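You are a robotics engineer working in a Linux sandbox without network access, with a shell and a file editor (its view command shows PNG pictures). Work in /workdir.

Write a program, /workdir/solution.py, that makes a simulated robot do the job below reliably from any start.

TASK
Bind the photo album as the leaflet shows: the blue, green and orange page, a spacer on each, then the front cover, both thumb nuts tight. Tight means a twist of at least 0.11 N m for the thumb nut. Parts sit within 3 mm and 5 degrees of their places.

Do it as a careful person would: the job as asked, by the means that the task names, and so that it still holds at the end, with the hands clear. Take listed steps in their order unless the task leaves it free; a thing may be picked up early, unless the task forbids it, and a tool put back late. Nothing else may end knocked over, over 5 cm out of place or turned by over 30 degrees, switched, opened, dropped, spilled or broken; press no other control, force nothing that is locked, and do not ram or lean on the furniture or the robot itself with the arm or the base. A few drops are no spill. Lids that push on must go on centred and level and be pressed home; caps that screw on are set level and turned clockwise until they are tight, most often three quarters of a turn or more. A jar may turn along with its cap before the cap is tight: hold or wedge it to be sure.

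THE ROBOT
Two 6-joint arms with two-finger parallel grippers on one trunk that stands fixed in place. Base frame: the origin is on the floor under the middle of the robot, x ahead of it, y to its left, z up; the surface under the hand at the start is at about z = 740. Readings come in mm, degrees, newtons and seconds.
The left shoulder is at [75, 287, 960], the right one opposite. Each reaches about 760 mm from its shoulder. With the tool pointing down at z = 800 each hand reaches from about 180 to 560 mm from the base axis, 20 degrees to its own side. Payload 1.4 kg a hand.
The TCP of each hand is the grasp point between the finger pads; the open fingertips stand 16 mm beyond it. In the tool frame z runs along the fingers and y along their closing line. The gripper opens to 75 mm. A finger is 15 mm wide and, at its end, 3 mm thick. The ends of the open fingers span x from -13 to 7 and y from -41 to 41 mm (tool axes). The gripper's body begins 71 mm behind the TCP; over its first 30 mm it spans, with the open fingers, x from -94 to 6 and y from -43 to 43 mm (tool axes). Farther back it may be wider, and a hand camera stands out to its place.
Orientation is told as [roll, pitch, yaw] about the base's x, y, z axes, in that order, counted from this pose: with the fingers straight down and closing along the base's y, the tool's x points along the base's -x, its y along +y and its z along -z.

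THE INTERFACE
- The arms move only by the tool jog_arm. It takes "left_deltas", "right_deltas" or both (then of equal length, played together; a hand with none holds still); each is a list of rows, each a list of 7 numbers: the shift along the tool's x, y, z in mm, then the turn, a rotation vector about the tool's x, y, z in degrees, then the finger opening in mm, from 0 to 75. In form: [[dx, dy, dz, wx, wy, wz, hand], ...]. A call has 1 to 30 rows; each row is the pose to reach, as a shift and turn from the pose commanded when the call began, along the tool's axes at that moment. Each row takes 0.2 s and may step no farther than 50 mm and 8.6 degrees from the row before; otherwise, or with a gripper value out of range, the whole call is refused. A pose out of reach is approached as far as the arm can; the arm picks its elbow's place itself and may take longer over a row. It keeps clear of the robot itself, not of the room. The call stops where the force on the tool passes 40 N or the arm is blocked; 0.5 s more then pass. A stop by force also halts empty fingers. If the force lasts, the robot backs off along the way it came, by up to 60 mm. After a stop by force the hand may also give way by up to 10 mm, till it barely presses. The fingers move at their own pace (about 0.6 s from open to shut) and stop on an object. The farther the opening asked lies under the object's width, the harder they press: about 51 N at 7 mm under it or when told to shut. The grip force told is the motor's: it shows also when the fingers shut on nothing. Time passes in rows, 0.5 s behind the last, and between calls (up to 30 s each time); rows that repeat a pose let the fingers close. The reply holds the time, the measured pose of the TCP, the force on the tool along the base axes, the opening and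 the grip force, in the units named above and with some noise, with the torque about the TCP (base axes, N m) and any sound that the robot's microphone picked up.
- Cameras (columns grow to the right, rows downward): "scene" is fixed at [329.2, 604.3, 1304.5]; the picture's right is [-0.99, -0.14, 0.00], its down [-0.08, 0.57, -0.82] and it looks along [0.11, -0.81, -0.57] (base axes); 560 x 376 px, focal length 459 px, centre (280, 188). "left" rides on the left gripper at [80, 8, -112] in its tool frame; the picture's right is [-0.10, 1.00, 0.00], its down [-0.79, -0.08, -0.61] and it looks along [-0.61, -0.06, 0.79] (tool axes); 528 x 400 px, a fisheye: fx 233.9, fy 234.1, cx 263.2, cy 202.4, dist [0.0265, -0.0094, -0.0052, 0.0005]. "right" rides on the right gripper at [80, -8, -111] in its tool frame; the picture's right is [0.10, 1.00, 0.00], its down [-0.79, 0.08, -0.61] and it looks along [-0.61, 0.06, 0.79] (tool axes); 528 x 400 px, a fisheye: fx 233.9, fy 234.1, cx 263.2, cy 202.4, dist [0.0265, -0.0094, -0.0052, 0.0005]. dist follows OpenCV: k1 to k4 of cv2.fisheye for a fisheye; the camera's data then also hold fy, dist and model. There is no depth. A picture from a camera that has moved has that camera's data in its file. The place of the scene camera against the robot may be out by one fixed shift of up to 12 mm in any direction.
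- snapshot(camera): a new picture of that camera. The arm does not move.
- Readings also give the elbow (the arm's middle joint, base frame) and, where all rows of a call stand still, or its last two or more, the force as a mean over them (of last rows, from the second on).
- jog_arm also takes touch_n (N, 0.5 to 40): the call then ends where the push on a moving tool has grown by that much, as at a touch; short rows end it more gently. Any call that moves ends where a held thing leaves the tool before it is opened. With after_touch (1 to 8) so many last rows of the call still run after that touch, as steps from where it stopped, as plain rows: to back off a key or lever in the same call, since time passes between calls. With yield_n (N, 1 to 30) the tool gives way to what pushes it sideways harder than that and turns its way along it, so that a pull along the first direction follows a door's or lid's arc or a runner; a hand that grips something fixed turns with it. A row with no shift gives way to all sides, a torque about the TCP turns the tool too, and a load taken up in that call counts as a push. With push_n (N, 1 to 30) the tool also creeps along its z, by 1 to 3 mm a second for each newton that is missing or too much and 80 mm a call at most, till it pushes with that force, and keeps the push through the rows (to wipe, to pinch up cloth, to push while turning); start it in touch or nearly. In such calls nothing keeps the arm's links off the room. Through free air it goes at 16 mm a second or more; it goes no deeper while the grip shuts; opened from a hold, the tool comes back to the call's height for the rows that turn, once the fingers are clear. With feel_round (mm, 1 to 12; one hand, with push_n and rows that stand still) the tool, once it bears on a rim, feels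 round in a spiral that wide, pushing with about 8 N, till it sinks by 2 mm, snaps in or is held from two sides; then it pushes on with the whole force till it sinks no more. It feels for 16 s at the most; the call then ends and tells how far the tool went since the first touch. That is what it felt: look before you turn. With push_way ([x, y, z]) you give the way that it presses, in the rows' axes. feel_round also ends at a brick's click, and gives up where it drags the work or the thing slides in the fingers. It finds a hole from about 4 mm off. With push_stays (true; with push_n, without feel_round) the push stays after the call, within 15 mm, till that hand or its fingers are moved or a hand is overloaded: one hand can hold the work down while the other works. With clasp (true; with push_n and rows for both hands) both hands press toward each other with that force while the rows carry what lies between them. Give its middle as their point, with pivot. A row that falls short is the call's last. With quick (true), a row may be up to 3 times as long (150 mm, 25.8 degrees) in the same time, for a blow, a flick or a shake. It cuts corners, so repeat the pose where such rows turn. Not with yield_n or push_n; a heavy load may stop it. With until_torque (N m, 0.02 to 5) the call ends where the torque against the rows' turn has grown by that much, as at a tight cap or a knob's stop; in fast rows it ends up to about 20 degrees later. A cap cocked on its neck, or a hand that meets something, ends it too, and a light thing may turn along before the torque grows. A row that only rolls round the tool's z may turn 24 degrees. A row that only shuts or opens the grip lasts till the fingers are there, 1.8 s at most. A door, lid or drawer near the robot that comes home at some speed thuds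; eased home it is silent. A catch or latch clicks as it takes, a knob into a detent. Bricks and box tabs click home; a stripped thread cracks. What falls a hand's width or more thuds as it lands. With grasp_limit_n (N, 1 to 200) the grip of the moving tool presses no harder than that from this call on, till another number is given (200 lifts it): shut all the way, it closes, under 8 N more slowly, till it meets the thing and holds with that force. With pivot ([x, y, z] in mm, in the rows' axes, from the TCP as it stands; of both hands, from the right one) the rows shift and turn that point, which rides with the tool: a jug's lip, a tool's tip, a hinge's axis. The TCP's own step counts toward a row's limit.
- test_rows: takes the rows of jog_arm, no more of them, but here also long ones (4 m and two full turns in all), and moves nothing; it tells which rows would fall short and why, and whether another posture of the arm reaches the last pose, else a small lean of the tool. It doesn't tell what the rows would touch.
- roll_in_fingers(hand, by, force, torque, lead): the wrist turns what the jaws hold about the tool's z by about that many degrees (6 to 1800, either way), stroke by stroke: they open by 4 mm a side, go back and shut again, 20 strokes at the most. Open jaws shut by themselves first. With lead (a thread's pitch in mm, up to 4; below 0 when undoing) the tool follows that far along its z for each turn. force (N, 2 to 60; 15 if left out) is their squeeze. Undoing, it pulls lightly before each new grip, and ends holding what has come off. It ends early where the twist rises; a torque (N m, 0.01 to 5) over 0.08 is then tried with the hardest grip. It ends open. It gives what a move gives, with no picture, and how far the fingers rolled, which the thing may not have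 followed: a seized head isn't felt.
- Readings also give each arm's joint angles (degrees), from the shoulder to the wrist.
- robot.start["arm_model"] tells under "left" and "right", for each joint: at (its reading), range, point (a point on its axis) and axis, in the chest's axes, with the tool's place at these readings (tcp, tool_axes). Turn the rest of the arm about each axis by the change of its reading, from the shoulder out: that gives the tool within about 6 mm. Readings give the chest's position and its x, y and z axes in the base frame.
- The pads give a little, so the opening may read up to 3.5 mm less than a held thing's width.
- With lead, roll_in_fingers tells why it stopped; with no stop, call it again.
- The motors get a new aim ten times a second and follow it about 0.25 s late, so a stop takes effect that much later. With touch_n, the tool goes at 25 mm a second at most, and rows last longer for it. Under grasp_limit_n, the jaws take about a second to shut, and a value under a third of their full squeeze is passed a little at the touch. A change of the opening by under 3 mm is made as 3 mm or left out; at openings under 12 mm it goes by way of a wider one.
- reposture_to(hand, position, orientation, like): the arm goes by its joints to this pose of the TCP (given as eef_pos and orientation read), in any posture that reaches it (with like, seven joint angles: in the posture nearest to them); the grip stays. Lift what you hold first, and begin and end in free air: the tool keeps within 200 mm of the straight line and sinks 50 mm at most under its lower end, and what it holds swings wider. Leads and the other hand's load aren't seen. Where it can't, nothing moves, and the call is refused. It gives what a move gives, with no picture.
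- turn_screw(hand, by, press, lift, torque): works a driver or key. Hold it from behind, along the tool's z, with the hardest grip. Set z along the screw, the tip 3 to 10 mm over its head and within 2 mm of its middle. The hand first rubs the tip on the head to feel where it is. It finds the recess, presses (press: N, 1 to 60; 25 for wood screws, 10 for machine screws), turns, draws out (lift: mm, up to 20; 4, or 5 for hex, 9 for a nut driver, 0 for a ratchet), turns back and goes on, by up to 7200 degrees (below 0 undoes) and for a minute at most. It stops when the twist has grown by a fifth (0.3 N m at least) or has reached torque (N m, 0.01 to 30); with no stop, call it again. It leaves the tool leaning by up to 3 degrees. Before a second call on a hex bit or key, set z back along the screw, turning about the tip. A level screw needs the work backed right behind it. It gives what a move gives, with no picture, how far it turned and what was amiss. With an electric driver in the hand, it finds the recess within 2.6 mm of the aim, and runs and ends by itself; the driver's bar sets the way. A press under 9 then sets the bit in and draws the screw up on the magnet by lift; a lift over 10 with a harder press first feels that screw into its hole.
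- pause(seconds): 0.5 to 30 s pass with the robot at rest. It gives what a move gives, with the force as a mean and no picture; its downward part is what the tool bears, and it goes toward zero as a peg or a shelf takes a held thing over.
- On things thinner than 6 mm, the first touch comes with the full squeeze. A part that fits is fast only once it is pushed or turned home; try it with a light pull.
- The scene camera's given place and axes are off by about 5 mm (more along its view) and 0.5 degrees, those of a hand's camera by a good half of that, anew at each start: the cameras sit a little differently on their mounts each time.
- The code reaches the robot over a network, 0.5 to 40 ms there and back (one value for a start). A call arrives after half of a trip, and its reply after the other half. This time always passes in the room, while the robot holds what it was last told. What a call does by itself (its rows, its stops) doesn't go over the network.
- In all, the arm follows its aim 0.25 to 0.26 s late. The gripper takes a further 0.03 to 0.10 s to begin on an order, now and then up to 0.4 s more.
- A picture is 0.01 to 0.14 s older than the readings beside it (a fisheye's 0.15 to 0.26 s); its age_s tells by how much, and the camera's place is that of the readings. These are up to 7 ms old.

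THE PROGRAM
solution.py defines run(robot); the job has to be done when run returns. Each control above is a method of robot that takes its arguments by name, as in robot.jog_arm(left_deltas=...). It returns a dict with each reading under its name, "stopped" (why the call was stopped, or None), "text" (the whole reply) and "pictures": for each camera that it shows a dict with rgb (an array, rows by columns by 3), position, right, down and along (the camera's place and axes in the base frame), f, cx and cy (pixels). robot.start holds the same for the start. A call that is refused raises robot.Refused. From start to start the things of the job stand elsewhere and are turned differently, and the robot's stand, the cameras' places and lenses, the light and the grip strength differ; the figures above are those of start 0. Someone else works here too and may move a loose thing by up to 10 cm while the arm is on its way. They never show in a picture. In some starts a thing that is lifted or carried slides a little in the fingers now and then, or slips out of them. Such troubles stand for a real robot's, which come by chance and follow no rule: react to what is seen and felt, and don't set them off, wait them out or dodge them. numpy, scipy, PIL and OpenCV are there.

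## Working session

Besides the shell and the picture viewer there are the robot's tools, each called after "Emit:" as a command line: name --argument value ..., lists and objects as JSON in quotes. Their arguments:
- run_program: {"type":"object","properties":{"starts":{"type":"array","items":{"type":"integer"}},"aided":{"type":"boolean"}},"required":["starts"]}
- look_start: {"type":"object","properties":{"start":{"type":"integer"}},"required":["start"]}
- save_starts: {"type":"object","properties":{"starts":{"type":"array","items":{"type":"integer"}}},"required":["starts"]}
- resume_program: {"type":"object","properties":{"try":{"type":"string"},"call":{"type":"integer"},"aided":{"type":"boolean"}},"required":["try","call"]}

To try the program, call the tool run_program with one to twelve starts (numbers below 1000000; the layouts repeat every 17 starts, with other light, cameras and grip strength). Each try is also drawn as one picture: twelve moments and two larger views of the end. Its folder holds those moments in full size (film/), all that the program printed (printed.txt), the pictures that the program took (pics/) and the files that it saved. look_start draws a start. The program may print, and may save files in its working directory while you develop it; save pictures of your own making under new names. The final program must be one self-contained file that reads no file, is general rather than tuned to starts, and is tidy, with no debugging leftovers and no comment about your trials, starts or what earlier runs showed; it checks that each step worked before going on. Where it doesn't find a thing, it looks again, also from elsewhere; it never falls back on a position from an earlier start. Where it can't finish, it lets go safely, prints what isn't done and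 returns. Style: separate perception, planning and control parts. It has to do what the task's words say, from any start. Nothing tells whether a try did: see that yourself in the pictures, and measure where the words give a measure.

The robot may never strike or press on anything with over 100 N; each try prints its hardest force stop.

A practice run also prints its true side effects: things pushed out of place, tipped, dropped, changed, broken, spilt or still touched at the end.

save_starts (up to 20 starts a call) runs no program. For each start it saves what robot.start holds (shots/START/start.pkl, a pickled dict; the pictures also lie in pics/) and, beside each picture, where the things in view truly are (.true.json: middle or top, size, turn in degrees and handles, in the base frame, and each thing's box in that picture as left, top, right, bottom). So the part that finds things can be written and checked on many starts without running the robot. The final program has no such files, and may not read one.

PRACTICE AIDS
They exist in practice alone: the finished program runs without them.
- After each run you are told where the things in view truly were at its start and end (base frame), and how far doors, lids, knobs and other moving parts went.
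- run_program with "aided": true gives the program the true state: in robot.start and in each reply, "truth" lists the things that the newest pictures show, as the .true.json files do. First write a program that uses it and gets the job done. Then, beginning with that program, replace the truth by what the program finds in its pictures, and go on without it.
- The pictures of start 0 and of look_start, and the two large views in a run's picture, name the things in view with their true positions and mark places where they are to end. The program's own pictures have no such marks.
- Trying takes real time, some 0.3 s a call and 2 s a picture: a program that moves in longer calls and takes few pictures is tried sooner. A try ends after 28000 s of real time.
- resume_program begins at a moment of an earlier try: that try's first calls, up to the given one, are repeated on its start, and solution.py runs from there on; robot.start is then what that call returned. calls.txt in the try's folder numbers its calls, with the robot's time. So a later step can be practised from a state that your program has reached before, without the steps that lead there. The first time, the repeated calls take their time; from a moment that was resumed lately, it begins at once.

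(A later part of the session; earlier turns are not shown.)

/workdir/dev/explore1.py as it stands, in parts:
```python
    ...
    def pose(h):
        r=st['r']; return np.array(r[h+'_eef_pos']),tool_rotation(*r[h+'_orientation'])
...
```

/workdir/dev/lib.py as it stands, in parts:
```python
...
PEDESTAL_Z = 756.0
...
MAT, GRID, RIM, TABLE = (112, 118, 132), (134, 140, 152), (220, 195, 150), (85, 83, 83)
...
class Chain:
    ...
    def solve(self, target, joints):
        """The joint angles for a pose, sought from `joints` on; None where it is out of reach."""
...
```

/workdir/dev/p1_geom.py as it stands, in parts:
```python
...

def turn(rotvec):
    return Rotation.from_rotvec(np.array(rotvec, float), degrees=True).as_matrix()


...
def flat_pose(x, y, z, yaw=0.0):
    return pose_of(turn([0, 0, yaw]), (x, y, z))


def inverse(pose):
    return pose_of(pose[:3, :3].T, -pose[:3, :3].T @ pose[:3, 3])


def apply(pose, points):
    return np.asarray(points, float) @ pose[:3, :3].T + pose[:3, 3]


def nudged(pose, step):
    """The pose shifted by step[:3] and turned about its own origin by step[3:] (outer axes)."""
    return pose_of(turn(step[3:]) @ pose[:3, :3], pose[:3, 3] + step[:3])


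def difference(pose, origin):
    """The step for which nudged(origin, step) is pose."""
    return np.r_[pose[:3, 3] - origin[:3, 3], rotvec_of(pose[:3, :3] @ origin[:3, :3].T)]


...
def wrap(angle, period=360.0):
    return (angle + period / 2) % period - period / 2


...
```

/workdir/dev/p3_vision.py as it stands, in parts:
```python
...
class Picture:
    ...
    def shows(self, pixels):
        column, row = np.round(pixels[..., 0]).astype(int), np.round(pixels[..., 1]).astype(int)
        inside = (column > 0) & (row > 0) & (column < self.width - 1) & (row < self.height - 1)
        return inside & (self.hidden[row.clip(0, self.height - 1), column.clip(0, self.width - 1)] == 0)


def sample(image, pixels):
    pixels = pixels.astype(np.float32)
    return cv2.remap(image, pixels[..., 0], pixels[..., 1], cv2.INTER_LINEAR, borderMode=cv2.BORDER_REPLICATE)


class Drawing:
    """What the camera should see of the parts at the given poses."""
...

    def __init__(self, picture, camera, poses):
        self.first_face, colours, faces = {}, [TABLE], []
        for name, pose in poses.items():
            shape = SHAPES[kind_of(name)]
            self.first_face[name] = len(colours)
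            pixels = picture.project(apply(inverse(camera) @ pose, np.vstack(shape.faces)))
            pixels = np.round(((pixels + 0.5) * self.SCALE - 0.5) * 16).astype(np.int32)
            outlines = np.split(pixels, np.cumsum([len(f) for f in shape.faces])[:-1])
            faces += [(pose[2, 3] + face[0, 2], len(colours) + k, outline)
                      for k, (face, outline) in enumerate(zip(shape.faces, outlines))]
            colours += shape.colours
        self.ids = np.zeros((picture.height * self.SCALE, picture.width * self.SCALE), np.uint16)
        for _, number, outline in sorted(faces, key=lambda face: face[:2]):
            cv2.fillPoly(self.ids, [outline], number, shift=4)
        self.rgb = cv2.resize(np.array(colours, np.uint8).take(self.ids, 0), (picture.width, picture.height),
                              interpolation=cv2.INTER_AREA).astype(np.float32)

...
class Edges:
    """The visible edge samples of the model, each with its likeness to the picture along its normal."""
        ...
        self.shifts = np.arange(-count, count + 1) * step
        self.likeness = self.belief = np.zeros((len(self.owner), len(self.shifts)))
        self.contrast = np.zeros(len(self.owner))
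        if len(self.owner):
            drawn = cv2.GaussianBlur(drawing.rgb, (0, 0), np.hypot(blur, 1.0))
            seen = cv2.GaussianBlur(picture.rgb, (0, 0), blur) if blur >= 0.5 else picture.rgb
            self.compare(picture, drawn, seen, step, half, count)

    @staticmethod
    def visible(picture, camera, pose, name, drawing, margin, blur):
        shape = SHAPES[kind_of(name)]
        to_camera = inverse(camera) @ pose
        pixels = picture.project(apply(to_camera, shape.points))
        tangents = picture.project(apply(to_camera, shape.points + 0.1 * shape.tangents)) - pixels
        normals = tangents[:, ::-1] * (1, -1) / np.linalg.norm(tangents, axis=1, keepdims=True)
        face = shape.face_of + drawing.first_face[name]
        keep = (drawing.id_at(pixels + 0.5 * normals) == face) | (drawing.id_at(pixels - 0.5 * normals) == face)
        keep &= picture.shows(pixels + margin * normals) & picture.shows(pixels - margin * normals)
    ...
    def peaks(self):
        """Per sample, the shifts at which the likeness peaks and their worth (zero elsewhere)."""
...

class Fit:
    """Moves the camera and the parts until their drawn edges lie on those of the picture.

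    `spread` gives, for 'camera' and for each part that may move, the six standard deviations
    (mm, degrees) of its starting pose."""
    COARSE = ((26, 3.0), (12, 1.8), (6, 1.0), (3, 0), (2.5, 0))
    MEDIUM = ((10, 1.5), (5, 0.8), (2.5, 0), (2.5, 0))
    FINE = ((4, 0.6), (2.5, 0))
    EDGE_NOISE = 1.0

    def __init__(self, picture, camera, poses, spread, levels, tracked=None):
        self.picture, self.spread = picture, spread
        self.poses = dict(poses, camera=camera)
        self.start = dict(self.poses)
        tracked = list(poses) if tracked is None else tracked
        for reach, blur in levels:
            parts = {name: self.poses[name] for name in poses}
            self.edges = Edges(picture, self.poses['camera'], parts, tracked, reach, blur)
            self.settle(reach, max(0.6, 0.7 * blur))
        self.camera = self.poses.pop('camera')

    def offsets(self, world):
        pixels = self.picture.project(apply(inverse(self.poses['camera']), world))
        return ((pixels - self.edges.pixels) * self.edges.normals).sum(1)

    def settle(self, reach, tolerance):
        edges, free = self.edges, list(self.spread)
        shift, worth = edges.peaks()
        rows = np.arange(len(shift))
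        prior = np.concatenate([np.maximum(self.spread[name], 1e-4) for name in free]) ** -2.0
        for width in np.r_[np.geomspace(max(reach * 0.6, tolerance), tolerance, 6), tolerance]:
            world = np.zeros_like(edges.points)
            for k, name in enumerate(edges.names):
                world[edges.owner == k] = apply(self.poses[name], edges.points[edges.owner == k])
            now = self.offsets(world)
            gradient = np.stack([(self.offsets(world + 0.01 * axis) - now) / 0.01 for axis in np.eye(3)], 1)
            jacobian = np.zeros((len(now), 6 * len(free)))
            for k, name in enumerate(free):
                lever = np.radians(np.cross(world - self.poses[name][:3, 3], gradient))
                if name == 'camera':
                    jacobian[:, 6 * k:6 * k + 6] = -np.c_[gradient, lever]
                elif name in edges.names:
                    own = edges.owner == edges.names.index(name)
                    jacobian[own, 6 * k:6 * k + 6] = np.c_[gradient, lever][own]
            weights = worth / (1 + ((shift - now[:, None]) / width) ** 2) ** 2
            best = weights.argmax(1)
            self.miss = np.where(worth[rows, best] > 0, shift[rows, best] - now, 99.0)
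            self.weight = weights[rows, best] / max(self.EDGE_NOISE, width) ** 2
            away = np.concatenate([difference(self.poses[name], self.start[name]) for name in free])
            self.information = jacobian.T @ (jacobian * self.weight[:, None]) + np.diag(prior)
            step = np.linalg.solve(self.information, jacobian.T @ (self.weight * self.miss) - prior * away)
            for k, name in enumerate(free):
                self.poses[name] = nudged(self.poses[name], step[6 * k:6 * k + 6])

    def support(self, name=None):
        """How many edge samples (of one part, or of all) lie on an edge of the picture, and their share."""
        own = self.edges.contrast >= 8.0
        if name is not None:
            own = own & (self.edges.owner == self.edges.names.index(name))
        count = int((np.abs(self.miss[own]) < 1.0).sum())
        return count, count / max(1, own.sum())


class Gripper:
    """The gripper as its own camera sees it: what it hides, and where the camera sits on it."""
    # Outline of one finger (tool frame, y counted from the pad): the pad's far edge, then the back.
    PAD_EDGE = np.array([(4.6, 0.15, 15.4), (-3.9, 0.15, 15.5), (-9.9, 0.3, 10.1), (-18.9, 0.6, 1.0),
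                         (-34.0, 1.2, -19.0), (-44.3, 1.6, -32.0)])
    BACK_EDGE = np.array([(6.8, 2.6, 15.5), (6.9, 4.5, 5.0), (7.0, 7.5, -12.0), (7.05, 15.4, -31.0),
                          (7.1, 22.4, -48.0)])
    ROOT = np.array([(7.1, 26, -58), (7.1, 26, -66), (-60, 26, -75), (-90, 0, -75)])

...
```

```bash
cd /workdir; ls dev runs; python3 - <<'E'
s=open('dev/p1_geom.py').read()
s=s.replace('''def turn(rotvec):
    return Rotation.from_rotvec(np.array(rotvec, float), degrees=True).as_matrix()
''','''def turn(rotvec):
    return cv2.Rodrigues(np.radians(np.array(rotvec, float)))[0]
''')
open('dev/p1_geom.py','w').write(s)

s=open('dev/p3_vision.py').read()
a=s.index("class Fit:"); b=s.index("class Gripper:")
s=s[:a]+'''class Fit:
    """Moves the camera and the parts until their drawn edges lie on those of the picture.

    `spread` gives, for 'camera' and for each part that may move, the six standard deviations
    (mm, degrees) of its starting pose. A `held` part rides with the camera."""
    WIDE = ((40, 4.0), (26, 3.0), (12, 1.8), (6, 1.0), (3, 0), (2.5, 0))
    COARSE = WIDE[1:]
    MEDIUM = ((10, 1.5), (5, 0.8), (2.5, 0), (2.5, 0))
    FINE = ((4, 0.6), (2.5, 0))

    def __init__(self, picture, camera, poses, spread, levels, tracked=None, held=None):
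        self.picture, self.spread, self.held = picture, spread, held
        self.poses = dict(poses, camera=camera)
        self.start = dict(self.poses)
        tracked = list(poses) if tracked is None else tracked
        for reach, blur in levels:
            parts = {name: self.poses[name] for name in poses}
            self.edges = Edges(picture, self.poses['camera'], parts, tracked, reach, blur)
            self.settle(reach, max(0.6, 0.7 * blur))
        self.camera = self.poses['camera']

    def offsets(self, world):
        pixels = self.picture.project(apply(inverse(self.poses['camera']), world))
        return ((pixels - self.edges.pixels) * self.edges.normals).sum(1)

    def linearise(self):
        """How far each sample has moved along its normal, and how that changes with the free poses."""
        edges = self.edges
        world = np.zeros_like(edges.points)
        for name in edges.names:
            world[edges.of(name)] = apply(self.poses[name], edges.points[edges.of(name)])
        now = self.offsets(world)
        gradient = np.stack([(self.offsets(world + 0.01 * axis) - now) / 0.01 for axis in np.eye(3)], 1)
        blocks = []
        for name in self.spread:
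            block = np.c_[gradient, np.radians(np.cross(world - self.poses[name][:3, 3], gradient))]
            blocks.append(-block * ~edges.of(self.held)[:, None] if name == 'camera'
                          else block * edges.of(name)[:, None])
        return now, np.hstack(blocks)

    def settle(self, reach, tolerance):
        shift, worth = self.edges.peaks()
        rows = np.arange(len(shift))
        prior = np.maximum(np.concatenate(list(self.spread.values())), 1e-4) ** -2.0
        for width in np.r_[np.geomspace(max(reach * 0.6, tolerance), tolerance, 6), tolerance]:
            now, jacobian = self.linearise()
            weights = worth / (1 + ((shift - now[:, None]) / width) ** 2) ** 2
            best = weights.argmax(1)
            self.miss = np.where(worth[rows, best] > 0, shift[rows, best] - now, 99.0)
            self.worth = worth[rows, best]
            weight = weights[rows, best] / max(1.0, width) ** 2
            away = np.concatenate([difference(self.poses[name], self.start[name]) for name in self.spread])
            self.information = jacobian.T @ (jacobian * weight[:, None]) + np.diag(prior)
            steps = np.linalg.solve(self.information, jacobian.T @ (weight * self.miss) - prior * away)
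            before = self.poses['camera']
            for name, step in zip(self.spread, steps.reshape(-1, 6)):
                self.poses[name] = nudged(self.poses[name], step)
            if self.held:
                carried = self.poses['camera'] @ inverse(before)
                self.poses[self.held] = carried @ self.poses[self.held]
                self.start[self.held] = carried @ self.start[self.held]

    def support(self, *names):
        """How many of these parts' clear edge samples are in view, and how well (0 to 1) the picture bears them out."""
        own = (self.edges.contrast >= 8.0) & np.any([self.edges.of(name) for name in names], axis=0)
        match = np.sqrt(self.worth[own]) * np.exp(-0.5 * (self.miss[own] / 0.9) ** 2)
        return int(own.sum()), float(match.sum() / max(1, own.sum()))

    def doubt(self, name):
        """The six standard deviations that are left of a free pose."""
        k = 6 * list(self.spread).index(name)
        return np.sqrt(np.diag(np.linalg.inv(self.information))[k:k + 6])


class Plan:
    """A view from straight above, in which things are sought by their colours."""

    def __init__(self, middle, half_size, grain):
        self.middle, self.grain = np.array(middle[:2], float), grain
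        self.width, self.height = 2 * np.ceil(np.array(half_size) / grain).astype(int) + 1
        self.centre = np.array([self.width // 2, self.height // 2])

    def project(self, points):
        return (points[..., :2] - self.middle) / self.grain + self.centre

    def place(self, column, row):
        return (np.stack([column, row], -1) - self.centre) * self.grain + self.middle

    def pixels_in(self, picture, camera, z):
        ground = self.place(*np.meshgrid(np.arange(self.width), np.arange(self.height)))
        return picture.project(apply(inverse(camera), np.dstack([ground, np.full(ground.shape[:2], z)])))

    def features(self, rgb):
        red, green, blue = rgb.transpose(2, 0, 1)
        total = red + green + blue + 45
        light = np.log(total)
        light -= cv2.GaussianBlur(light, (0, 0), 12 / self.grain)
        return np.dstack([(red - blue) / total, (1.3 * green - 0.65 * (red + blue)) / total, 0.15 * light])

    def candidates(self, features, poses, radius, yaws, count, margin):
        """The best (score, x, y, yaw) at which the parts `poses`, taken as one, show in the features."""
        patch = Plan((0, 0), (radius, radius), self.grain)
        drawing = Drawing(patch, np.eye(4), poses, MAT if len(poses) == 1 else TABLE)
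        covered = (cv2.resize(drawing.ids, (patch.width, patch.height), interpolation=cv2.INTER_NEAREST) > 0)
        covered = cv2.dilate(covered.astype(np.float32), np.ones((2 * int(margin / self.grain) + 1,) * 2))
        pattern = self.features(drawing.rgb)
        pad = patch.width // 2
        features = cv2.copyMakeBorder(features, pad, pad, pad, pad, cv2.BORDER_CONSTANT)
        energy = (features ** 2).sum(2)
        found = []
        for yaw in yaws:
            turning = cv2.getRotationMatrix2D((float(pad), float(pad)), -float(yaw), 1.0)
            mask, turned = (cv2.warpAffine(image, turning, (patch.width, patch.height)) for image in (covered, pattern))
            turned = (turned - (turned * mask[..., None]).sum((0, 1)) / mask.sum()) * mask[..., None]
            size = (turned ** 2).sum()
            score = cv2.matchTemplate(features, turned, cv2.TM_CCORR)
            score /= np.sqrt(size * (np.maximum(cv2.matchTemplate(energy, mask, cv2.TM_CCORR), 0) + 0.3 * size))
            rows, columns = np.nonzero((score == cv2.dilate(score, np.ones((7, 7)))) & (score > 0.12))
            found += [(score[r, c], *self.place(c, r), yaw) for r, c in zip(rows, columns)]
        best = []
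        for entry in sorted(found, reverse=True):
            if all(np.hypot(entry[1] - x, entry[2] - y) > 0.3 * radius or abs(wrap(entry[3] - yaw)) > 35
                   for _, x, y, yaw in best):
                best.append(entry)
                if len(best) == count:
                    break
        return best


'''+s[b:]
s=s.replace('''    def __init__(self, picture, camera, poses):
        self.first_face, colours, faces = {}, [TABLE], []''','''    def __init__(self, picture, camera, poses, ground=TABLE):
        self.first_face, colours, faces = {}, [ground], []''')
s=s.replace('''    @staticmethod
    def visible(''','''    def of(self, name):
        return self.owner == (self.names.index(name) if name in self.names else -1)

    @staticmethod
    def visible(''')
s+='''def find_camera(picture, rough, poses):
    """Fits the camera to the board without knowing where it is; `rough` tells its height and lean."""
    board = poses['board']
    plan = Plan((450, 0), (400, 600), 5.0)
    pixels = plan.pixels_in(picture, rough, PEDESTAL_Z)
    features = plan.features(sample(cv2.GaussianBlur(picture.rgb, (0, 0), 1.2), pixels))
    features *= picture.shows(pixels)[..., None]
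    kit = {name: inverse(board) @ pose for name, pose in poses.items()}
    fits = []
    for _, x, y, yaw in plan.candidates(features, kit, 350, range(-180, 180, 6), 3, 10):
        camera = board @ inverse(flat_pose(x, y, board[2, 3], yaw)) @ rough
        fits.append(Fit(picture, camera, poses, {'camera': (25, 25, 10, 4, 4, 4)},
                        Fit.WIDE if picture.fisheye else Fit.COARSE))
        if fits[-1].support(*poses)[1] > 0.55:
            break
    return max(fits, key=lambda fit: np.prod(fit.support(*poses)) * fit.support(*poses)[1], default=None)


E
open('dev/p3_vision.py','w').write(s.rstrip('E\n')+'\n\n\n')
E
sed -i "s/^E$//" dev/p3_vision.py; tail -5 dev/p3_vision.py
```

```text
dev:
D.pkl
G.pkl
ba.py
explore1.py
explore2.py
explore3.py
fing.py
fing2.py
fr.pkl
geo0.py
lib.py
load.py
mont.py
p1_geom.py
p2_model.py
p3_vision.py
p4_kin.py
t1.py
t2.py
t3.py
t4.py
t5.py
t6.py
t7.py
t8.py
t9.py

runs:
002_start1
003_start0
004_start19
004_start2
004_start36
004_start53
005_start1
006_start1  File "<stdin>", line 150
    s+='''def find_camera(picture, rough, poses):
       ^
SyntaxError: unterminated triple-quoted string literal (detected at line 167)
bash: syntax error near unexpected token `'dev/p3_vision.py','w''
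bash: `open('dev/p3_vision.py','w').write(s.rstrip('E\n')+'\n\n\n')'
```

```bash
cd /workdir; ls; ls dev runs; cat dev/p1_geom.py; cat dev/p2_model.py
```

```text
dev
m.png
pics
runs
shots
show_truth.py
solution.py
start0
dev:
D.pkl
G.pkl
ba.py
explore1.py
explore2.py
explore3.py
fing.py
fing2.py
fr.pkl
geo0.py
lib.py
load.py
mont.py
p1_geom.py
p2_model.py
p3_vision.py
p4_kin.py
t1.py
t2.py
t3.py
t4.py
t5.py
t6.py
t7.py
t8.py
t9.py

runs:
002_start1
003_start0
004_start19
004_start2
004_start36
004_start53
005_start1
006_start1
import numpy as np
import cv2
from scipy.spatial.transform import Rotation


# ======================================================================
# Geometry helpers (poses are 4 x 4 matrices, mm and degrees)
# ======================================================================

def pose_of(rotation=np.eye(3), position=(0.0, 0.0, 0.0)):
    pose = np.eye(4)
    pose[:3, :3], pose[:3, 3] = rotation, position
    return pose


def turn(rotvec):
    return Rotation.from_rotvec(np.array(rotvec, float), degrees=True).as_matrix()


def rotvec_of(rotation):
    return Rotation.from_matrix(rotation[:3, :3]).as_rotvec(degrees=True)


def flat_pose(x, y, z, yaw=0.0):
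    return pose_of(turn([0, 0, yaw]), (x, y, z))


def inverse(pose):
    return pose_of(pose[:3, :3].T, -pose[:3, :3].T @ pose[:3, 3])


def apply(pose, points):
    return np.asarray(points, float) @ pose[:3, :3].T + pose[:3, 3]


def nudged(pose, step):
    """The pose shifted by step[:3] and turned about its own origin by step[3:] (outer axes)."""
    return pose_of(turn(step[3:]) @ pose[:3, :3], pose[:3, 3] + step[:3])


def difference(pose, origin):
    """The step for which nudged(origin, step) is pose."""
    return np.r_[pose[:3, 3] - origin[:3, 3], rotvec_of(pose[:3, :3] @ origin[:3, :3].T)]


def shifted(pose, x=0.0, y=0.0, z=0.0):
    return pose_of(pose[:3, :3], pose[:3, 3] + (x, y, z))


def yaw_of(pose):
    return np.degrees(np.arctan2(pose[1, 0], pose[0, 0]))


def tilt_of(pose):
    return np.degrees(np.arccos(min(1.0, abs(pose[2, 2]))))


def wrap(angle, period=360.0):
    return (angle + period / 2) % period - period / 2


TOOL_DOWN = np.diag([-1.0, 1.0, -1.0])


def tool_rotation(roll, pitch, yaw):
    return Rotation.from_euler('xyz', [roll, pitch, yaw], degrees=True).as_matrix() @ TOOL_DOWN


# ======================================================================
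# The kit: shapes and colours. A part's frame lies in the middle of its
# underside, x away from the robot and y towards the bound edge.
# ======================================================================

MAT_Z = 749.0
PEDESTAL_Z = 756.0
POST_X = 33.0
POST_TOP = 52.0

MAT, GRID, RIM, TABLE = (112, 118, 132), (134, 140, 152), (220, 195, 150), (85, 83, 83)
MAROON, CREAM, WOOD = (115, 35, 45), (245, 242, 228), (195, 155, 105)
BLOCK, BRASS, GOLD = (120, 82, 60), (175, 125, 30), (220, 185, 100)
KNOB, WHITE, DARK = (220, 210, 198), (235, 232, 228), (22, 18, 18)
BLUE, GREEN, ORANGE = (58, 112, 178), (78, 145, 70), (205, 120, 48)


def rectangle(x, y, size_x, size_y):
    return np.array([(-1, -1), (1, -1), (1, 1), (-1, 1)]) * (size_x / 2, size_y / 2) + (x, y)


def circle(x, y, radius, corners=24, phase=0.0):
    angle = np.radians(phase) + np.arange(corners) * 2 * np.pi / corners
    return np.c_[x + radius * np.cos(angle), y + radius * np.sin(angle)]


def rounded_square(x, y, side, radius):
    arc = circle(0, 0, radius)
    signs = [(1, 1), (-1, 1), (-1, -1), (1, -1)]
    return np.vstack([np.roll(arc, -6 * k, 0)[:7] + np.multiply(s, side / 2 - radius) + (x, y)
                      for k, s in enumerate(signs)])


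def heart(x, y, width):
    t = np.linspace(0, 2 * np.pi, 40, endpoint=False)
    up = 13 * np.cos(t) - 5 * np.cos(2 * t) - 2 * np.cos(3 * t) - np.cos(4 * t)
    return np.c_[up, 16 * np.sin(t) ** 3] * width / 32 + (x, y)


def along_outline(outline, spacing, offset):
    """Points along a closed outline, about `spacing` apart, with their directions."""
    points, directions = [], []
    for a, b in zip(outline, np.roll(outline, -1, 0)):
        length = np.linalg.norm(b - a)
        count = max(1, round(length / spacing))
        points.append(a + np.outer((np.arange(count) + offset) / count, b - a))
        directions.append(np.tile((b - a) / length, (count, 1)))
    return np.vstack(points), np.vstack(directions)


class Shape:
    """A solid as a pile of flat coloured faces, with sample points on the edges worth tracking."""

    def __init__(self):
        self.faces, self.colours, self.tags = [], [], []
        self.points, self.tangents = np.zeros((0, 3)), np.zeros((0, 3))
        self.face_of, self.fine = np.zeros(0, int), np.zeros(0, bool)

    def face(self, outline, z, colour, spacing=None, fine=False, tag=None):
        corners = along_outline(outline, 8.0, 0.0)[0]
        if spacing:
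            points, tangents = along_outline(outline, spacing, 0.5)
            every = max(1, round(spacing / np.linalg.norm(np.diff(points, axis=0), axis=1).mean()))
            points, tangents = points[::every], tangents[::every]
            count = len(points)
            self.points = np.vstack([self.points, np.c_[points, np.full(count, z)]])
            self.tangents = np.vstack([self.tangents, np.c_[tangents, np.zeros(count)]])
            self.face_of = np.r_[self.face_of, np.full(count, len(self.faces))]
            self.fine = np.r_[self.fine, np.full(count, fine)]
        self.faces.append(np.c_[corners, np.full(len(corners), z)])
        self.colours.append(colour)
        self.tags.append(tag)

    def prism(self, outline, foot, top, colour, side=None, spacing=None, fine=False, tag=None):
        side = np.multiply(colour, 0.75) if side is None else side
        for z in np.linspace(foot, top, int(np.ceil((top - foot) / 1.5)), endpoint=False):
            self.face(outline, z, side)
        self.face(outline, top, colour, spacing, fine, tag)


def board_shape():
    shape = Shape()
    shape.prism(rectangle(0, 0, 290, 620), -9, -1, RIM, spacing=6, tag='slab')
    shape.face(rectangle(0, 0, 278, 608), 0, MAT, spacing=6, tag='mat')
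    for k in range(-5, 6):
        shape.face(rectangle(25.4 * k, 0, 0.6, 606), 0.01, GRID, spacing=16, fine=True, tag='gridx')
    for k in range(-11, 12):
        shape.face(rectangle(0, 25.4 * k, 276, 0.6), 0.01, GRID, spacing=16, fine=True, tag='gridy')
    for sx in (-1, 1):
        for sy in (-1, 1):
            corner = np.array([(37.5, 75.5), (55.5, 75.5), (55.5, 57.5), (63.5, 57.5), (63.5, 83.5), (37.5, 83.5)])
            shape.prism(corner * (sx, sy) + (-70, 10), 0, 3, BLOCK, spacing=4, fine=True, tag=f'block{sx}{sy}')
    return shape


def back_shape():
    shape = Shape()
    shape.prism(rectangle(0, 0, 110, 150), 0, 4, MAROON, spacing=4, tag='plate')
    shape.face(rectangle(0, -11, 100.6, 118.8), 4.02, CREAM, spacing=4, tag='sheet')
    for x in (-POST_X, POST_X):
        shape.prism(circle(x, 64, 2.5, 12), 4, POST_TOP, BRASS, side=BRASS)
    return shape


def page_shape(colour, photos, knob):
    shape = Shape()
    shape.prism(rectangle(0, 0, 106, 146), 0, 3, colour, spacing=4, tag='plate')
    for x in (-POST_X, POST_X):
        shape.face(circle(x, 64, 3.0), 3.02, DARK, spacing=1.5, fine=True, tag=f'hole{x}')
    for y in np.linspace(38.1, -61.6, 14):
        shape.face(circle(-42.55, y + 0.08, 1.4, 12), 3.02, WHITE, spacing=2.2, fine=True, tag='dot')
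    for x in (-10.6, -19.2, -27.8):
        shape.face(rectangle(x, -42.4, 1.0, 38.5), 3.02, WHITE, spacing=8, fine=True, tag='line')
    for x, y, size_x, size_y, tint in ((26.5, 24, 34.2, 40.1, photos[0]), (26, -34.2, 44.2, 62.3, photos[1])):
        shape.face(rectangle(x, y, size_x, size_y), 3.02, WHITE, spacing=6, fine=True, tag=f'photo{y}')
        shape.face(rectangle(x, y, size_x - 2, size_y - 2), 3.04, tint)
    shape.prism(knob, 3, 12, KNOB, side=(140, 105, 70), spacing=3, tag='knob')
    return shape


def front_shape():
    shape = Shape()
    shape.prism(rectangle(0, 0, 110, 150), 0, 4, MAROON, spacing=4, tag='plate')
    for x in (-POST_X, POST_X):
        shape.face(circle(x, 64, 3.0), 4.02, DARK, spacing=1.5, fine=True, tag=f'hole{x}')
    shape.face(rectangle(0, -13.7, 93, 108.5), 4.02, GOLD, spacing=4, fine=True, tag='frame')
    shape.face(rectangle(0, -13.7, 91, 106.5), 4.04, MAROON)
    shape.prism(heart(8.5, -8, 38), 4, 15, (225, 190, 145), side=(130, 90, 50), spacing=3, tag='knob')
    return shape


def spacer_shape():
    shape = Shape()
    shape.prism(rectangle(0, 0, 106, 18), 0, 9, WOOD, side=(90, 65, 40), spacing=3, tag='plate')
    for x in (-POST_X, POST_X):
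        shape.face(circle(x, 0, 3.0), 9.02, DARK, spacing=1.5, fine=True, tag=f'hole{x}')
    return shape


def nut_shape():
    shape = Shape()
    shape.prism(circle(0, 0, 10), 0, 12, BRASS, side=(110, 75, 15), spacing=2.5, tag='plate')
    shape.face(circle(0, 0, 2.5), 12.02, DARK, spacing=1.3, fine=True, tag='hole')
    return shape


SHAPES = {
    'board': board_shape(), 'back': back_shape(), 'front': front_shape(),
    'blue': page_shape(BLUE, ((90, 120, 135), (160, 200, 215)), circle(-12, -4, 13)),
    'green': page_shape(GREEN, ((80, 95, 80), (100, 125, 125)), rounded_square(-12, -4, 24.5, 4)),
    'orange': page_shape(ORANGE, ((130, 170, 110), (95, 45, 55)), circle(-12, -4, 15, 6, 30)),
    'spacer': spacer_shape(), 'nut': nut_shape(),
}

# Where the kit is laid out on the board, in the board's frame.
KIT = {
    'board': (0, 0, 0), 'back': (-70, 10, 0), 'blue': (78, 10, 7), 'green': (78, 215, 7), 'orange': (-72, 215, 7),
    'front': (78, -180, 7), 'spacer1': (-70, -125, 0), 'spacer2': (-70, -175, 0), 'spacer3': (-70, -225, 0),
    'nut1': (-105, -285, 0), 'nut2': (-45, -285, 0),
}


def kind_of(name):
    return name.rstrip('123')
```

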